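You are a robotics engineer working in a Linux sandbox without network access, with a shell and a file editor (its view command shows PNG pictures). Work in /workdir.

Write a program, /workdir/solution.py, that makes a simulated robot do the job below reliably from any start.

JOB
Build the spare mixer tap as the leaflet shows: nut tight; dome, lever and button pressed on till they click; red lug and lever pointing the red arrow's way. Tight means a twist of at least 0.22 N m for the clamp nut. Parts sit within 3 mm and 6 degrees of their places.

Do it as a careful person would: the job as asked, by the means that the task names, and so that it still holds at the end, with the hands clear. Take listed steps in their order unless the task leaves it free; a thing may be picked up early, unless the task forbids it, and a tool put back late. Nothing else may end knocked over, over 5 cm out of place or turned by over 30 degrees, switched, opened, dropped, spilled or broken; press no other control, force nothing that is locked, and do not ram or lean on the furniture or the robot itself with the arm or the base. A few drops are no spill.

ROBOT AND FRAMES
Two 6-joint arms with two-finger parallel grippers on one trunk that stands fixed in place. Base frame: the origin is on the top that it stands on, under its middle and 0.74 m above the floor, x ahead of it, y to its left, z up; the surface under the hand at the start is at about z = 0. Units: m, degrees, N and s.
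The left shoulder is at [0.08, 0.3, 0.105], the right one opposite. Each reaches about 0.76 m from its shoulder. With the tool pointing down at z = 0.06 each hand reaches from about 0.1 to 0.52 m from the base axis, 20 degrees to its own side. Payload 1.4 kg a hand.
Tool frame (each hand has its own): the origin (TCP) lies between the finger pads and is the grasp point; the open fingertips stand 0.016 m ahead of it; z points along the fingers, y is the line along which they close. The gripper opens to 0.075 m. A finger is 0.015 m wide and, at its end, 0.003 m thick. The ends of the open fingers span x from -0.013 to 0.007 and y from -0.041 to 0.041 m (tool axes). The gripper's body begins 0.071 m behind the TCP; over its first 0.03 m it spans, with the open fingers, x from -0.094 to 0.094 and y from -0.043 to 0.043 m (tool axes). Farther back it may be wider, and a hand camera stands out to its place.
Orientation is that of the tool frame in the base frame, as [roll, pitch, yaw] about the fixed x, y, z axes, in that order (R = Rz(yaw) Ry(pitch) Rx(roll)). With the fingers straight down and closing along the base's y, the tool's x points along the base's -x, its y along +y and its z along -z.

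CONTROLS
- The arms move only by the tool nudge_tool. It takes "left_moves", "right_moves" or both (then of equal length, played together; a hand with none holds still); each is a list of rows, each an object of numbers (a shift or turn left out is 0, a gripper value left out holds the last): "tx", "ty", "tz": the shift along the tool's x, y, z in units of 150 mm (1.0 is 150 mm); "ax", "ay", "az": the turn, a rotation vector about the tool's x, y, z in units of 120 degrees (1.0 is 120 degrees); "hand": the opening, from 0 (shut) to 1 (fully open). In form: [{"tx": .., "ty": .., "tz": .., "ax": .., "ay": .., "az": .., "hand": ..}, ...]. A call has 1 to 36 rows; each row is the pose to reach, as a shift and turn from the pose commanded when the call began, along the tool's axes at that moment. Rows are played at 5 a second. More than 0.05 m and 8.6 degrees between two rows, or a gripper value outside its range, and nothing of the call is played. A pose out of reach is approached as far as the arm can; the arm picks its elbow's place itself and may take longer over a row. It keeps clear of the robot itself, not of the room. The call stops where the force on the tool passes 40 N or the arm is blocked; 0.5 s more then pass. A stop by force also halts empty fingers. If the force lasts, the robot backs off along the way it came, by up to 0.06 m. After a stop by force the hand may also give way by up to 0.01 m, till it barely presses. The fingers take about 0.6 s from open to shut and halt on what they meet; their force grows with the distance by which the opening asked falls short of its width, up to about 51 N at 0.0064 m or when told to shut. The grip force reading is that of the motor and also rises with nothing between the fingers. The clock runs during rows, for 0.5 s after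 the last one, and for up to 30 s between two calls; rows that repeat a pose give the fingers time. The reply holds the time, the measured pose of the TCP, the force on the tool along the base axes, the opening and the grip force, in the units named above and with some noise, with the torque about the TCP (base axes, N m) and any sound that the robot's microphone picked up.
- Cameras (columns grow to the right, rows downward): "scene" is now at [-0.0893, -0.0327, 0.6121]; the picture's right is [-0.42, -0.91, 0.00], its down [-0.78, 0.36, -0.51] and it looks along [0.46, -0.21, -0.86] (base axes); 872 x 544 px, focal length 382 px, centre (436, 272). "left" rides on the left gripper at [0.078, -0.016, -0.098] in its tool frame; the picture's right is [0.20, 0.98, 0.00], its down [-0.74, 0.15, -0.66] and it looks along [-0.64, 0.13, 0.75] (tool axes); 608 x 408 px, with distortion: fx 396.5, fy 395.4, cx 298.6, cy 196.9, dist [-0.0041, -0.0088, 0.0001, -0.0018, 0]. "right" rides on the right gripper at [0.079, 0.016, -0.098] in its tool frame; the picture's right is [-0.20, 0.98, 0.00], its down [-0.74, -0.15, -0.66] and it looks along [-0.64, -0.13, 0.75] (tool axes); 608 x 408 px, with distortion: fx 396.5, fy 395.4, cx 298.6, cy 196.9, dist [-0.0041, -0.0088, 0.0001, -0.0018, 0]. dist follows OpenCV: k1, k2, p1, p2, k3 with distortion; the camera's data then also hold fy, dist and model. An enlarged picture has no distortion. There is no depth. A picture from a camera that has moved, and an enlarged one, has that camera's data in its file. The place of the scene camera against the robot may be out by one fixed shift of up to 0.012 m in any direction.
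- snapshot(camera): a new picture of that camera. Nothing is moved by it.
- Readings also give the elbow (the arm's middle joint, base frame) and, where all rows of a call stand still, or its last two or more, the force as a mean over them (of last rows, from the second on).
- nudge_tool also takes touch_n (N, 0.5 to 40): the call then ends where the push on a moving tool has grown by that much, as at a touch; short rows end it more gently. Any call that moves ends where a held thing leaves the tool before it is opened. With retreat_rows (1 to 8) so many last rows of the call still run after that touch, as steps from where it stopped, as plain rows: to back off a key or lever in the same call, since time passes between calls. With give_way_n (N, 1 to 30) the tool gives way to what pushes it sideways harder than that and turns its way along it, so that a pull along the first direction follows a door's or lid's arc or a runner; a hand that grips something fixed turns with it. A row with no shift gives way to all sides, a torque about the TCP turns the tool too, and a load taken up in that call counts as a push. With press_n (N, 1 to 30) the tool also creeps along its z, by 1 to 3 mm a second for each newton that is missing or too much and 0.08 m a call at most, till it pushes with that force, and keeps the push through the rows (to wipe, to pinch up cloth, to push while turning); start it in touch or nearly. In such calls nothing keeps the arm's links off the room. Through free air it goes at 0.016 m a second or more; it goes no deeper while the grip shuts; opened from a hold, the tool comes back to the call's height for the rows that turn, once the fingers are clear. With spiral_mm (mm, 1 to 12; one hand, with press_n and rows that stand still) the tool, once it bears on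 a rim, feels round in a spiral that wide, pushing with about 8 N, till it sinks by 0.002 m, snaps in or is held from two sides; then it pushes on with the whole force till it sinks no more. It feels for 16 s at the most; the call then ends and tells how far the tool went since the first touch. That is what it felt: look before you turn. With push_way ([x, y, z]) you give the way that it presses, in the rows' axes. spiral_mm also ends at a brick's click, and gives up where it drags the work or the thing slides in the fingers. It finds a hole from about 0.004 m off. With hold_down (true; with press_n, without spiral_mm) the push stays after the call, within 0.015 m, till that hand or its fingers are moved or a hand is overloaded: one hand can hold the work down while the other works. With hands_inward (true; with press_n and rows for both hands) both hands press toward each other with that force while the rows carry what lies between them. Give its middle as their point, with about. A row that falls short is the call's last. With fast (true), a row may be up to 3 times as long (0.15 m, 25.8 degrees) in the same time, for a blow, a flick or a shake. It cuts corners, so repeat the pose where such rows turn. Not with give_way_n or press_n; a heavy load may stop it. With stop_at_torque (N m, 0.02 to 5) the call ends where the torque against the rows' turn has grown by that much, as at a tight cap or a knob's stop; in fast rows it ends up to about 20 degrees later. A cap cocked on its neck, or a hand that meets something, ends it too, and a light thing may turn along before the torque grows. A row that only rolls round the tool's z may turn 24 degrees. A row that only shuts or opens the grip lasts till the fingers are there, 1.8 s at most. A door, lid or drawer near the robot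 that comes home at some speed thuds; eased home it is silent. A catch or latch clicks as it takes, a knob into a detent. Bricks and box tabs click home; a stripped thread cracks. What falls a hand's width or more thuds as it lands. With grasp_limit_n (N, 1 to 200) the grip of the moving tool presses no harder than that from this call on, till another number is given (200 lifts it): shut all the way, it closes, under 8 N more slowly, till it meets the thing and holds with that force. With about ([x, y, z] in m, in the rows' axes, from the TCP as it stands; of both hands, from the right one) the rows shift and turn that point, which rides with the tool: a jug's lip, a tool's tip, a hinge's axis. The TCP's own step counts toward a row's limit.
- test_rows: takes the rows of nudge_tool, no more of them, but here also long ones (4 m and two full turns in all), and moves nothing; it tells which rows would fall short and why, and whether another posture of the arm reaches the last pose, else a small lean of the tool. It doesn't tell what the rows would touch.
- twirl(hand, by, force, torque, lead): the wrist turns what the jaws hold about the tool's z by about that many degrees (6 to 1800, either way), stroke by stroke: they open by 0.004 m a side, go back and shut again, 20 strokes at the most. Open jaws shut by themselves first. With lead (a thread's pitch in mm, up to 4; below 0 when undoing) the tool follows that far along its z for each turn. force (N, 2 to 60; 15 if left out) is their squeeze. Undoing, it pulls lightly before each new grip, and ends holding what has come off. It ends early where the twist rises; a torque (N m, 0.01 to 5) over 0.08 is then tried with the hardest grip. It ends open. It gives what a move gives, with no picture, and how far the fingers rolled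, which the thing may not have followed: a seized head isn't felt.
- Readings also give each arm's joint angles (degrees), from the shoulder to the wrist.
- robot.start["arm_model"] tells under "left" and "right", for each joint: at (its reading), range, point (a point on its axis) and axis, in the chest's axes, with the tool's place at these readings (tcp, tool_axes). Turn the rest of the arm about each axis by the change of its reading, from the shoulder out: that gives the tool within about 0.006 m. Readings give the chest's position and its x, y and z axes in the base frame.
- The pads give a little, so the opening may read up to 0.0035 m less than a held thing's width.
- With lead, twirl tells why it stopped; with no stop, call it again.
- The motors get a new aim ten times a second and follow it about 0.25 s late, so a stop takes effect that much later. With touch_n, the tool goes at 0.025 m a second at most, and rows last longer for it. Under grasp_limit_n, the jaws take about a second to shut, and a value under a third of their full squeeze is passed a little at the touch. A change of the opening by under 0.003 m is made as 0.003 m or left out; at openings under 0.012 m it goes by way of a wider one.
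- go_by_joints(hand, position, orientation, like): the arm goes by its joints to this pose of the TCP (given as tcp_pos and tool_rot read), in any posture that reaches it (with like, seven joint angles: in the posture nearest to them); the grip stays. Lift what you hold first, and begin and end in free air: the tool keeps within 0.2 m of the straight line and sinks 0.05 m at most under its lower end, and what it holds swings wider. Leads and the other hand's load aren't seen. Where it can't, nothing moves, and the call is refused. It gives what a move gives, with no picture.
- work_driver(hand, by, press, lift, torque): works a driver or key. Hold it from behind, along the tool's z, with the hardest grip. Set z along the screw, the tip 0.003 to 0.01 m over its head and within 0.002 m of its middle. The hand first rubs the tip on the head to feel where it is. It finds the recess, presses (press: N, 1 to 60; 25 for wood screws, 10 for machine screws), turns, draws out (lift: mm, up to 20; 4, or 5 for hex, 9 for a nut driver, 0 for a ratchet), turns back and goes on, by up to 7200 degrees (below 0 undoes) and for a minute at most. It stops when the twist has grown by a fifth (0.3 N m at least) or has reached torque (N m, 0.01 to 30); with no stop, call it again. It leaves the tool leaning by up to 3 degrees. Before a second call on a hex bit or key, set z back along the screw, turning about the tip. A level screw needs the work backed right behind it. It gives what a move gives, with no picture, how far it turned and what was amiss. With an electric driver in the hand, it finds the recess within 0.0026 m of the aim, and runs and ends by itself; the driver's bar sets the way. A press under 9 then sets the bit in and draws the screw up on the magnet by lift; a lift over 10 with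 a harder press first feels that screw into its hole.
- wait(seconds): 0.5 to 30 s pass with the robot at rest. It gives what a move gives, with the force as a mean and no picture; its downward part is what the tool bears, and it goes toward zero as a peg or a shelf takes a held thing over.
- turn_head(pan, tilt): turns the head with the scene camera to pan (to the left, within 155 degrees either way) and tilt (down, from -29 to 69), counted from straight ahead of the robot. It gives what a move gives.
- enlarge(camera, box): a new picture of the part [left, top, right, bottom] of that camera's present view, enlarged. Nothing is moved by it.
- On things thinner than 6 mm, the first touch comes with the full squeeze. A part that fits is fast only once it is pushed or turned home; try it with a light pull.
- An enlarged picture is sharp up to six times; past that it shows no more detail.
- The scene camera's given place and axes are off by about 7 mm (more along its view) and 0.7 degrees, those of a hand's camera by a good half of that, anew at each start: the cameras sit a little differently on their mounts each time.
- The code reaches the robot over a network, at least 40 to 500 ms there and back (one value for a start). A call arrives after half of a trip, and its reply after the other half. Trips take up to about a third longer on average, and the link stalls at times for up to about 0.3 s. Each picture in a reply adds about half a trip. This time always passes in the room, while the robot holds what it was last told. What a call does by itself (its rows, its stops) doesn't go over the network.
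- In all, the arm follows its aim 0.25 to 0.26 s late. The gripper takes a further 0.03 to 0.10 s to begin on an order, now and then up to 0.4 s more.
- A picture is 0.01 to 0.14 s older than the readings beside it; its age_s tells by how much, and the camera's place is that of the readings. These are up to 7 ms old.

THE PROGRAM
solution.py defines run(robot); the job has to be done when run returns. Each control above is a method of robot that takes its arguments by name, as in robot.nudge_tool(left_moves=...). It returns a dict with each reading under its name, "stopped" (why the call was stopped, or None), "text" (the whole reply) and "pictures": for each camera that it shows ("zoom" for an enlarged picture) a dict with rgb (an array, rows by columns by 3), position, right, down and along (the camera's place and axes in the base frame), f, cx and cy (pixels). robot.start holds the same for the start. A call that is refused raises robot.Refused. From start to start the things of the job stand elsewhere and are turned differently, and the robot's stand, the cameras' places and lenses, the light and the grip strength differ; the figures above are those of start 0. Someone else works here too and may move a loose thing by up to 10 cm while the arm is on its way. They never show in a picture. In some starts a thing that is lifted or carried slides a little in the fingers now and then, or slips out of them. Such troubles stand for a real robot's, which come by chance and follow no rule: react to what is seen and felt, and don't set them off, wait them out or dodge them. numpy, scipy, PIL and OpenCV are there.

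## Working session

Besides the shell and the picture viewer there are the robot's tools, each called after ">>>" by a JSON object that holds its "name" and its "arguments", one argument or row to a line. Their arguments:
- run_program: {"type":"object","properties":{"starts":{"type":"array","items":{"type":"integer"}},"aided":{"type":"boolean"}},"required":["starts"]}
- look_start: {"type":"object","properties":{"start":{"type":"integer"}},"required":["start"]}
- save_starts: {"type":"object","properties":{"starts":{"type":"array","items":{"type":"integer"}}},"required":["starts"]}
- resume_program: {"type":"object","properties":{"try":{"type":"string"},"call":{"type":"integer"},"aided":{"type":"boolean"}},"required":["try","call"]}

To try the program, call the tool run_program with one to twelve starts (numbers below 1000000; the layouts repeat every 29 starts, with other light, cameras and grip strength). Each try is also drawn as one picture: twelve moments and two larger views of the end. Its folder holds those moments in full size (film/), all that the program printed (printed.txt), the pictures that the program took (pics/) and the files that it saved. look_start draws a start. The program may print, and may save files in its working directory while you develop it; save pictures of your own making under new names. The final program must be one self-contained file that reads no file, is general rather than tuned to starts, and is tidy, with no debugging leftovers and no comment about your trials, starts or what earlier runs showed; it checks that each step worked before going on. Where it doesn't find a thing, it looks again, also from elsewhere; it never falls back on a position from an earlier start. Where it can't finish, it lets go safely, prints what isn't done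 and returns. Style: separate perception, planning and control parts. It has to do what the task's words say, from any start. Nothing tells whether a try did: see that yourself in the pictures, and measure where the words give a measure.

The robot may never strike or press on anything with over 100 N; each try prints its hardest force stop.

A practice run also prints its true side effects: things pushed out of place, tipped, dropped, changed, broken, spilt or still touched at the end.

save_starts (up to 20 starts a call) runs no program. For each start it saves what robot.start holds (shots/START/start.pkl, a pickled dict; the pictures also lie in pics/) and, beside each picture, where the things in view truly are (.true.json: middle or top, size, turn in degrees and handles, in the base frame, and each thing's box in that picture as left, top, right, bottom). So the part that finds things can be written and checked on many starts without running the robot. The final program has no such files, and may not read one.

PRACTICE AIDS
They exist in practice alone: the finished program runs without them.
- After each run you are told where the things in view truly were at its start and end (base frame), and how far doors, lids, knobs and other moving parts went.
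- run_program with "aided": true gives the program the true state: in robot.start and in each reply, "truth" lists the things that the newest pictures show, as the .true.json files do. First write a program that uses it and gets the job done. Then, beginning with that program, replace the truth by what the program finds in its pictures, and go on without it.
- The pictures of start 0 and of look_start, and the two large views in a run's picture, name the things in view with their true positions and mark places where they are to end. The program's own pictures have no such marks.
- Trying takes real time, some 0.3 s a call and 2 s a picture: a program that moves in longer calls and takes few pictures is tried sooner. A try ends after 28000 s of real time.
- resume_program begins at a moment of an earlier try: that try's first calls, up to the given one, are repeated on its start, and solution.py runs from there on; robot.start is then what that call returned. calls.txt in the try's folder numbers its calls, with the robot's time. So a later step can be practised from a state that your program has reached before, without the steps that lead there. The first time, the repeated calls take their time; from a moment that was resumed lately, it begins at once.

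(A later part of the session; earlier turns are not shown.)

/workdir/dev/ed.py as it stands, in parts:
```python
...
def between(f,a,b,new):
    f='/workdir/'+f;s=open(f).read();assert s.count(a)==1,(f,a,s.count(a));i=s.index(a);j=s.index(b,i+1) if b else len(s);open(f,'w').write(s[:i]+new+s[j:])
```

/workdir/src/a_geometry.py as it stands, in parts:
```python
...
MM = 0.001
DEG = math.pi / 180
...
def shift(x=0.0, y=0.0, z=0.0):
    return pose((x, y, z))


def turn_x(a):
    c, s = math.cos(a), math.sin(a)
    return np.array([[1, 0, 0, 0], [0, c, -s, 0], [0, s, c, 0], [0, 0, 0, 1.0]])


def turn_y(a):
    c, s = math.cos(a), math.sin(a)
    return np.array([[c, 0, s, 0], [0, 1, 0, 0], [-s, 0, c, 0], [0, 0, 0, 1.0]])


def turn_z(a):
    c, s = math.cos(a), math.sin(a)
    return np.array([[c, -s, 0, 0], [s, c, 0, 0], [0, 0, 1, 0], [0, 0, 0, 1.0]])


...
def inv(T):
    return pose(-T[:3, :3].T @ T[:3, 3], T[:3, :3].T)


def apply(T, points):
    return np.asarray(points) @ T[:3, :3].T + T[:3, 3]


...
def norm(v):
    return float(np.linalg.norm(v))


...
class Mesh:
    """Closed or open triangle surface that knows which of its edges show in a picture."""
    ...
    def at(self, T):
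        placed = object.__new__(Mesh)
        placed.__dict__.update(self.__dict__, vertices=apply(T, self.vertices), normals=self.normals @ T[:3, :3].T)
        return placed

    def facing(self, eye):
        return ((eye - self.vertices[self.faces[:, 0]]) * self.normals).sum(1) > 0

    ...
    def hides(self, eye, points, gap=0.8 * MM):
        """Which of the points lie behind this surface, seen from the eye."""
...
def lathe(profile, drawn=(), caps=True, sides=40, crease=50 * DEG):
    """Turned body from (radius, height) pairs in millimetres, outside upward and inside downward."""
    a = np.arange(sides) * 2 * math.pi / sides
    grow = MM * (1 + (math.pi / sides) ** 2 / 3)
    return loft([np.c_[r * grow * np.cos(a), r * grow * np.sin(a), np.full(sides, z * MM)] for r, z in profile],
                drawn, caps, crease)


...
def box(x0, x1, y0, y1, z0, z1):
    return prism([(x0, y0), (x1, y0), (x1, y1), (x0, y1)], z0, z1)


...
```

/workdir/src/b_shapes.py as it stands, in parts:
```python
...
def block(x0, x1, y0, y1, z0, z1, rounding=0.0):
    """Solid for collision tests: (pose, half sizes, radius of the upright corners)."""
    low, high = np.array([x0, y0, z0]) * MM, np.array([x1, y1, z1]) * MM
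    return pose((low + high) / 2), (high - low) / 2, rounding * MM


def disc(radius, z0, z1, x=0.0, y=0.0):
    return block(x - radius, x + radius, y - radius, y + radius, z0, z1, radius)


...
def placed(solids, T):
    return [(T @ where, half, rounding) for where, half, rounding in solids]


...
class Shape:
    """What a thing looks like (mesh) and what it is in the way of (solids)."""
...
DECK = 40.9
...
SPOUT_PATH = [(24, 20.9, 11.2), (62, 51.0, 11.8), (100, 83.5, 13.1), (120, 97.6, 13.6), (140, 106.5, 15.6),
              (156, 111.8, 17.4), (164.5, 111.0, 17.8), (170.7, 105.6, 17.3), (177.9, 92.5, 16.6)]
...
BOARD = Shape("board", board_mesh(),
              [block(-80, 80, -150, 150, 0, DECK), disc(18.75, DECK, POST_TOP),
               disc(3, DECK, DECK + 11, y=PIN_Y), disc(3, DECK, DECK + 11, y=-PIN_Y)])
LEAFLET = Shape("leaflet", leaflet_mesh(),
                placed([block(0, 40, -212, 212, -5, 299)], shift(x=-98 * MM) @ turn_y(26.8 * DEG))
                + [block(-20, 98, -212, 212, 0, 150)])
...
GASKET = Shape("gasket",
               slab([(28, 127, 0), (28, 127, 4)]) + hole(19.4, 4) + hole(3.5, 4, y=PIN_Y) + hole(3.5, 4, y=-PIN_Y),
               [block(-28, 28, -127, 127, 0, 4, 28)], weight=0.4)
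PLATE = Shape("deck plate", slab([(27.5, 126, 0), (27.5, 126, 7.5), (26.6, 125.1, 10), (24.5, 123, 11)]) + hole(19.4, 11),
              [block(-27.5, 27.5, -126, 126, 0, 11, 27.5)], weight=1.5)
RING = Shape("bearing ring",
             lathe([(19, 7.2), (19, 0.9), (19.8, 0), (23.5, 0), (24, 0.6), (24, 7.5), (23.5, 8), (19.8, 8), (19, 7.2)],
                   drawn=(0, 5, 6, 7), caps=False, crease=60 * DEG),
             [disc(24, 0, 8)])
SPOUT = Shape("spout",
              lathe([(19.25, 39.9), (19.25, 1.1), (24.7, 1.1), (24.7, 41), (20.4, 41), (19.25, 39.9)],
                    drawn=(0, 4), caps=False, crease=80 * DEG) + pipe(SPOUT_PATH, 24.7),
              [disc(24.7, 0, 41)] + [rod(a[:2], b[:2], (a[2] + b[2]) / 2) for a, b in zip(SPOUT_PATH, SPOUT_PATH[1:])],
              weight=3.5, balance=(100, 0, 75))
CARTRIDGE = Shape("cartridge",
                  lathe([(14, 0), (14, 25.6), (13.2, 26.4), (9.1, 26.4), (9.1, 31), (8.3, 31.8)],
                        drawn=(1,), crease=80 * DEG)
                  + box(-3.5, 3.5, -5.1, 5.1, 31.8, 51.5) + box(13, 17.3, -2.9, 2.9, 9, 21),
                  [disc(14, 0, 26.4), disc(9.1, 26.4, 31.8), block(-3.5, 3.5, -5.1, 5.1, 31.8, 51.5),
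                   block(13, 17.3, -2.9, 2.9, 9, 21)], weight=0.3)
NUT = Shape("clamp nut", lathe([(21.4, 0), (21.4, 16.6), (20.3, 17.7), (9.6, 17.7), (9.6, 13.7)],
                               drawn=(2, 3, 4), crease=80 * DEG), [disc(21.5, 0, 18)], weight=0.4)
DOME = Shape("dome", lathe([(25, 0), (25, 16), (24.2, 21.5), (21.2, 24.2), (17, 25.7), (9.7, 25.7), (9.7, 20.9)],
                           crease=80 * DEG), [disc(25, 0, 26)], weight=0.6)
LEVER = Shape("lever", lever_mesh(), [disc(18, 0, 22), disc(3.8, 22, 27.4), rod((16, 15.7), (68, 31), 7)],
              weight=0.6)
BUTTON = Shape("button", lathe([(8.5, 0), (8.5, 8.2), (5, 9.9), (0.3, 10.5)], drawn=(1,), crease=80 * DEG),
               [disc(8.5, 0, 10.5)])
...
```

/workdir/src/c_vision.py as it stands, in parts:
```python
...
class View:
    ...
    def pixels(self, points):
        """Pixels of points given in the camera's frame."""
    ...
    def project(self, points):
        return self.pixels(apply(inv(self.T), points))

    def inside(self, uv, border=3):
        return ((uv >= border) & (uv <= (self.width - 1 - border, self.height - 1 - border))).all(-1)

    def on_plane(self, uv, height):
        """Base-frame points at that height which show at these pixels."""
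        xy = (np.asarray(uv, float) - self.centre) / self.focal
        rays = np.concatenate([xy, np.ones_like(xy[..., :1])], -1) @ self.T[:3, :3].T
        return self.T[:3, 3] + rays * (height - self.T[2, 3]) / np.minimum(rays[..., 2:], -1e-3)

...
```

View /tmp/m.png

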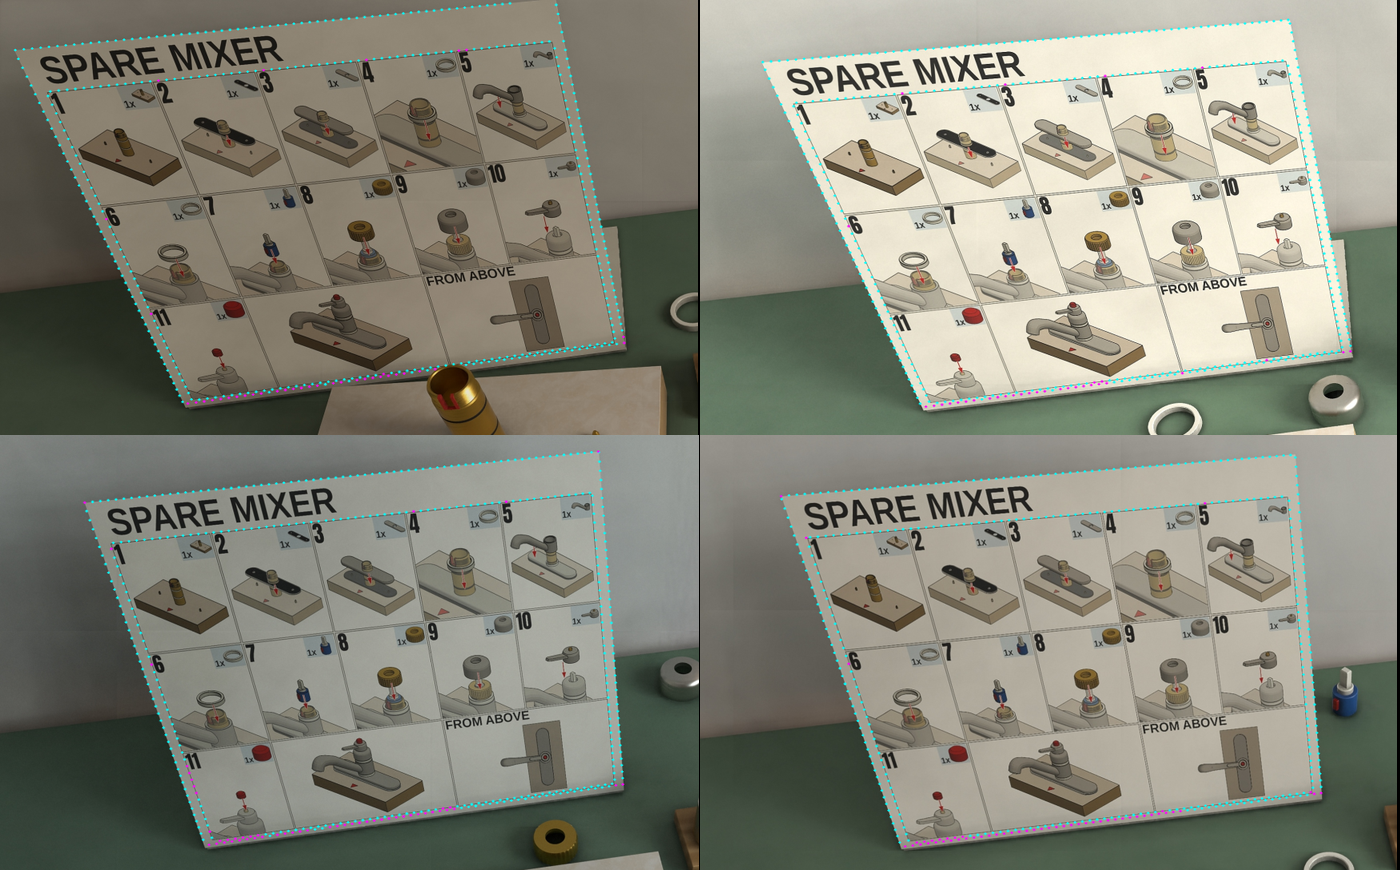

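```bash
cd /workdir; cat > dev/p.py <<'E'
from ed import *
f='src/b_shapes.py'
between(f,'def leaflet_mesh():','BOARD = Shape(','''LEAFLET_FACE = shift(-91 * MM, 0, 5 * MM) @ turn_y(30 * DEG)


def leaflet_mesh():
    """The leaning sheet with its printed frame, on its foot."""
    def frame(x, y, low, high):
        return Mesh(np.array([(x, y, low), (x, -y, low), (x, -y, high), (x, y, high)]) * MM,
                    [(0, 1, 2), (0, 2, 3)], [(0, 1), (1, 2), (2, 3), (0, 3)])

    return (frame(0, 210, 0, 297) + frame(-0.1, 201.5, 7, 267)).at(LEAFLET_FACE) + box(-96, 96, -210, 210, 0, 4)


''')
between(f,'LEAFLET = Shape(','GASKET = Shape(','''LEAFLET = Shape("leaflet", leaflet_mesh(),
                placed([block(-6, 30, -213, 213, -8, 300)], LEAFLET_FACE) + [block(-20, 98, -213, 213, 0, 150)])
STAND = Shape("spout stand", box(-36, 194, -36, 36, 0, 14) + lathe([(18.8, 14), (18.8, 52), (15.5, 56.5)], crease=80 * DEG),
              [block(-36, 194, -36, 36, 0, 14), disc(18.8, 14, 57)])
REST = Shape("plate rest", box(-85, 85, 55, 69, 0, 13.5) + box(-85, 85, -69, -55, 0, 13.5) + box(-6, 6, -55, 55, 0, 5),
             [block(-85, 85, 55, 70, 0, 14), block(-85, 85, -70, -55, 0, 14), block(-6, 6, -55, 55, 0, 6)])
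''')
E
cat dev/ed.py; (cd dev; python p.py); grep -n "BOARD = Shape\|GASKET = Shape" src/b_shapes.py
cat > src/e_finding.py <<'E'


# ======================================================================================
# PERCEPTION: finding things on the mat by their colours
# ======================================================================================

# Warmth (log red over blue) and greenness of each paint against the mat under the same light, and their spreads.
PAINTS = {"mat": (0, 0, 0.16, 0.055), "grey": (0.08, -0.16, 0.15, 0.055), "wood": (0.62, -0.1, 0.2, 0.07),
          "brass": (1.0, 0.1, 0.28, 0.09), "red": (1.15, -0.6, 0.4, 0.22), "blue": (-0.65, -0.16, 0.25, 0.1)}
CELL, TABLE_CORNER, TABLE_CELLS = 0.003, np.array([-0.3, -1.0]), (420, 668)
CORNERS = np.vstack([np.eye(3), -np.eye(3)])


def lattice(xs, ys, z):
    return np.array([(x, y, z) for x in xs for y in ys], float)


def circle(radius, z, count=10):
    a = np.arange(count) * 2 * math.pi / count
    return np.c_[radius * np.cos(a), radius * np.sin(a), np.full(count, z)]


def rim(x0, x1, half_width, z):
    """Points along the four sides of a rectangle."""
    along, across = np.linspace(x0, x1, 6)[1:-1], np.linspace(-half_width, half_width, 6)[1:-1]
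    return np.vstack([lattice(along, (-half_width, half_width), z), lattice((x0, x1), across, z)])


class Pattern:
    """How a thing is told from the mat: the paints that show at groups of points (millimetres), the attitudes in
    which it may lie, how far it is turned before it looks the same, and a red mark that tells its front."""

    def __init__(self, shape, groups, period=0, attitudes=(np.eye(4),), mark=None, count=1):
        self.shape, self.attitudes, self.count = shape, attitudes, count
        self.groups = [(paint, np.array(points, float) * MM) for paint, points in groups]
        self.yaws = np.arange(0, max(period, 1), 7.5 if shape.radius > 0.1 else 15) * DEG
        self.mark = None if mark is None else np.array(mark, float) * MM


def plate_pattern(shape, paint, top):
    return Pattern(shape, [(paint, lattice((-17, 17), (-108, -75, -42, 42, 75, 108), top)),
                           ("not grey", np.vstack([lattice((-40, 40), (-90, -30, 30, 90), top),
                                                   lattice((-10, 10), (-138, 138), top)]))],
                   180, (shift(z=14 * MM), np.eye(4)))


def spout_pattern():
    path = np.array(SPOUT_PATH)
    x, z = (np.interp(np.arange(0.3, 8, 0.5) ** 1.5 / 8 ** 0.5, np.arange(len(path)), c) for c in path.T[:2])
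    along = np.c_[x, 0 * x, z]
    lying = [shift(z=12.3 * MM) @ turn_y(30 * DEG), shift(z=14 * MM), shift(z=18 * MM) @ turn_y(17 * DEG)]
    rolled = [shift(z=high * MM) @ turn_x(side * roll * DEG) @ turn_y(pitch * DEG)
              for side in (-1, 1) for roll, pitch, high in ((45, 30, 20), (94, 30, 25))]
    return Pattern(SPOUT, [("grey", along), ("grey", np.vstack([circle(20, z, 6) for z in (8, 34)])),
                           ("not grey", np.vstack([along[1::2] + way for way in ((0, 30, 0), (0, -30, 0), (-19, 0, 23))]
                                                  + [circle(42, 20, 8)[2:7], [(200, 0, 112)]]))], 360, lying + rolled)


BOARD_PATTERN = Pattern(BOARD, [("light", lattice((-66, -35, 35, 66), (-135, -70, 70, 135), DECK)),
                                ("brass", [(0, 0, z) for z in (50, 62, 80, 90)]), ("not grey", rim(-94, 94, 164, DECK))],
                        180, mark=(60, 0, DECK + 0.3))
PATTERNS = [
    Pattern(LEAFLET, [("grey", apply(LEAFLET_FACE, np.array([(0, y, z) for y in (-195, -100, 0, 100, 195)
                                                             for z in (8, 50, 120, 280)]) * MM) / MM),
                      ("mat", lattice((-110,), (-190, -100, 0, 100, 190), 0)),
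                      *(("mat", lattice((-90, -70, -50), (side * 228,), 12)) for side in (-1, 1))], 360),
    plate_pattern(PLATE, "light", 11),
    plate_pattern(GASKET, "dark", 4),
    Pattern(REST, [("wood", lattice((-80, -40, -10, 0, 10, 40, 80), (-62, 62), 12)),
                   ("wood", lattice((0,), (-40, -20, 0, 20, 40), 5)),
                   ("not wood", lattice((-100, -12, 12, 100), (-88, 88), 12))], 180),
    spout_pattern(),
    Pattern(STAND, [("wood", lattice((-26, 30, 80, 130, 184), (-26, 0, 26), 14)),
                    ("not wood", rim(-48, 206, 50, 14))], 180, mark=None),
    Pattern(NUT, [("brass", circle(16, 16)), ("not brass", circle(34, 10))]),
    Pattern(CARTRIDGE, [("blue", np.vstack([circle(7, 9, 5), circle(11, 22, 5)])), ("not blue", circle(30, 12))],
            mark=(17.6, 0, 15)),
    Pattern(BUTTON, [("red", circle(4, 8, 5)), ("mat", circle(20, 5))]),
    Pattern(LEVER, [("grey", circle(11, 20, 8)), ("grey", [(x, 0, 12 + 0.3 * x) for x in (28, 38, 48, 58)]),
                    ("not grey", np.vstack([circle(32, 12, 10)[2:9], lattice((42, 58), (-20, 20), 26)]))], 360),
    Pattern(DOME, [("grey", np.vstack([circle(17, 24), circle(21, 10)])), ("dark", [(0, 0, 24)]),
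                   ("not grey", circle(40, 13))]),
    Pattern(RING, [("light", circle(21.5, 6, 14)), ("mat", circle(6, 4, 4)), ("mat", circle(34, 4, 14))], count=2)]


def tints(rgb):
    """Brightness, warmth and greenness of colours, as logarithms."""
    r, g, b = np.moveaxis(np.log(rgb.astype(np.float32) + 8), -1, 0)
    return np.stack([(r + g + b) / 3, r - b, g - (r + b) / 2], -1)


def redness(view, mesh, T, point):
    """Whether a point of a thing shows red (1) or not (-1); 0 where the thing itself hides it."""
    uv = view.project(apply(T, point))
    if not view.inside(uv) or mesh.hides(apply(inv(T), view.T[:3, 3]), point[None])[0]:
        return 0
    return 1 if tints(cv2.getRectSubPix(view.rgb, (5, 5), tuple(map(float, uv))))[..., 2].mean() < -0.2 else -1


class Chart:
    """A view sorted into paints, and which of its pixels are taken up by what is known already."""

    def __init__(self, view):
        self.view = view
        tint = tints(cv2.GaussianBlur(view.rgb.astype(np.float32), (0, 0), 0.6))
        green = cv2.erode(((tint[..., 2] > 0.1) & (np.abs(tint[..., 1] - 0.08) < 0.42)).astype(np.float32), None)
        small = cv2.resize(np.dstack([tint * green[..., None], green]), None, fx=0.25, fy=0.25,
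                           interpolation=cv2.INTER_AREA)
        mat = cv2.resize(sum(weight * cv2.GaussianBlur(small, (0, 0), blur) for blur, weight in
                             ((2, 1), (6, 0.1), (20, 0.01), (60, 0.001))), (view.width, view.height))
        mat = mat[..., :3] / (mat[..., 3:] + 1e-12)
        bright, warm, greenness = np.moveaxis(tint - mat, -1, 0)
        vivid = 0.18 / np.clip(mat[..., 2], 0.12, 0.24)
        odds = {name: np.exp(-0.5 * (((warm * vivid - w) / dw) ** 2 + ((greenness * vivid - g) / dg) ** 2))
                for name, (w, g, dw, dg) in PAINTS.items()}
        total = sum(odds.values()) + 0.004
        self.paints = {name: value / total for name, value in odds.items()}
        self.paints["light"] = self.paints["grey"] * np.clip(0.5 + 3 * (bright - 0.05), 0, 1)
        self.paints["dark"] = self.paints["grey"] - self.paints["light"]
        rows, columns = np.mgrid[:view.height, :view.width]
        far = np.linalg.norm(view.on_plane(np.dstack([columns, rows]), 0)[..., :2], axis=2) > 2.5
        self.hidden = far.astype(np.uint8)

    def hide(self, outlines):
        """Marks the convex hull of each set of points as taken up."""
        for points in outlines:
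            points = apply(inv(self.view.T), points)
            if points[:, 2].min() > 0.015:
                corners = cv2.convexHull(np.round(self.view.pixels(points)).astype(np.int32))
                cv2.fillConvexPoly(self.hidden, corners, 1)

    def hide_mesh(self, mesh, T):
        self.hide(apply(T, mesh.vertices)[mesh.faces[mesh.facing(apply(inv(T), self.view.T[:3, 3]))]])

    def shows(self, points):
        """Which of the points are in plain view."""
        points = apply(inv(self.view.T), points)
        uv = self.view.pixels(points)
        seen = self.view.inside(uv) & (points[:, 2] > 0.02)
        seen[seen] = self.hidden[tuple(np.round(uv[seen]).astype(int).T[::-1])] == 0
        return seen

    def layer(self, paint, height):
        """How likely the paint is at each cell of the table at that height; a half where nothing can be told."""
        name = paint.removeprefix("not ")
        image = np.where(self.hidden, 0.5, self.paints[name] if name == paint else 1 - self.paints[name])
        back, (fx, fy), (cx, cy) = inv(self.view.T), self.view.focal, self.view.centre
        plane = np.c_[back[:3, 0] * CELL, back[:3, 1] * CELL, apply(back, np.r_[TABLE_CORNER, height])]
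        return cv2.warpPerspective(image.astype(np.float32), np.array([[fx, 0, cx], [0, fy, cy], [0, 0, 1]]) @ plane,
                                   TABLE_CELLS, flags=cv2.INTER_LINEAR | cv2.WARP_INVERSE_MAP, borderValue=0.5)

    def mat_points(self):
        """Points on the borders of the mat as far as it shows."""
        green = cv2.morphologyEx((self.layer("mat", 0) > 0.7).astype(np.uint8), cv2.MORPH_OPEN, np.ones((7, 7)))
        patches = [c[:, 0] for c in cv2.findContours(green, cv2.RETR_EXTERNAL, cv2.CHAIN_APPROX_SIMPLE)[0]
                   if cv2.contourArea(c) * CELL ** 2 > 0.004]
        return np.vstack([np.zeros((0, 2)), *patches]) * CELL + TABLE_CORNER

    def search(self, pattern):
        """Yields, the likeliest place first, the poses in which the thing may lie there."""
        layers, scores, yaws, pad = {}, [], [], 110
        width, height = TABLE_CELLS

        def sample(paint, point):
            key = paint, round(point[2] / 0.004)
            if key not in layers:
                layers[key] = np.pad(self.layer(paint, key[1] * 0.004), pad, constant_values=0.5)
            x, y = pad + np.round(point[:2] / CELL).astype(int)
            return layers[key][y:y + height, x:x + width]

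        def centred(T):
            return shift(*-apply(T, pattern.shape.middle)[:2]) @ T

        for attitude in pattern.attitudes:
            maps = np.array([math.prod(sum(sample(paint, p) for p in apply(centred(turn_z(yaw) @ attitude), points))
                                       / len(points) + 0.05 for paint, points in pattern.groups)
                             for yaw in pattern.yaws])
            scores.append(maps.max(0) ** (1 / len(pattern.groups)))
            yaws.append(maps.argmax(0))
        scores, yaws = np.array(scores), np.array(yaws)
        while scores.max() > 0.62:
            _, row, column = np.unravel_index(scores.argmax(), scores.shape)
            near = np.hypot(*np.ogrid[-row:height - row, -column:width - column]) * CELL < 0.01 + pattern.shape.radius / 4
            poses = []
            for score, yaw, attitude in zip(scores * near, yaws, pattern.attitudes):
                row, column = np.unravel_index(score.argmax(), score.shape)
                if score.max() > scores.max() - 0.1:
                    poses.append(shift(*TABLE_CORNER + (column * CELL, row * CELL))
                                 @ centred(turn_z(pattern.yaws[yaw[row, column]]) @ attitude))
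            yield poses, scores.max()
            scores[:, near] = 0
E
```

```text
def sub(f,a,b):
    f='/workdir/'+f;s=open(f).read();assert s.count(a)==1,(f,a,s.count(a));open(f,'w').write(s.replace(a,b))
def between(f,a,b,new):
    f='/workdir/'+f;s=open(f).read();assert s.count(a)==1,(f,a,s.count(a));i=s.index(a);j=s.index(b,i+1) if b else len(s);open(f,'w').write(s[:i]+new+s[j:])
119:BOARD = Shape("board", board_mesh(),
128:GASKET = Shape("gasket",
```

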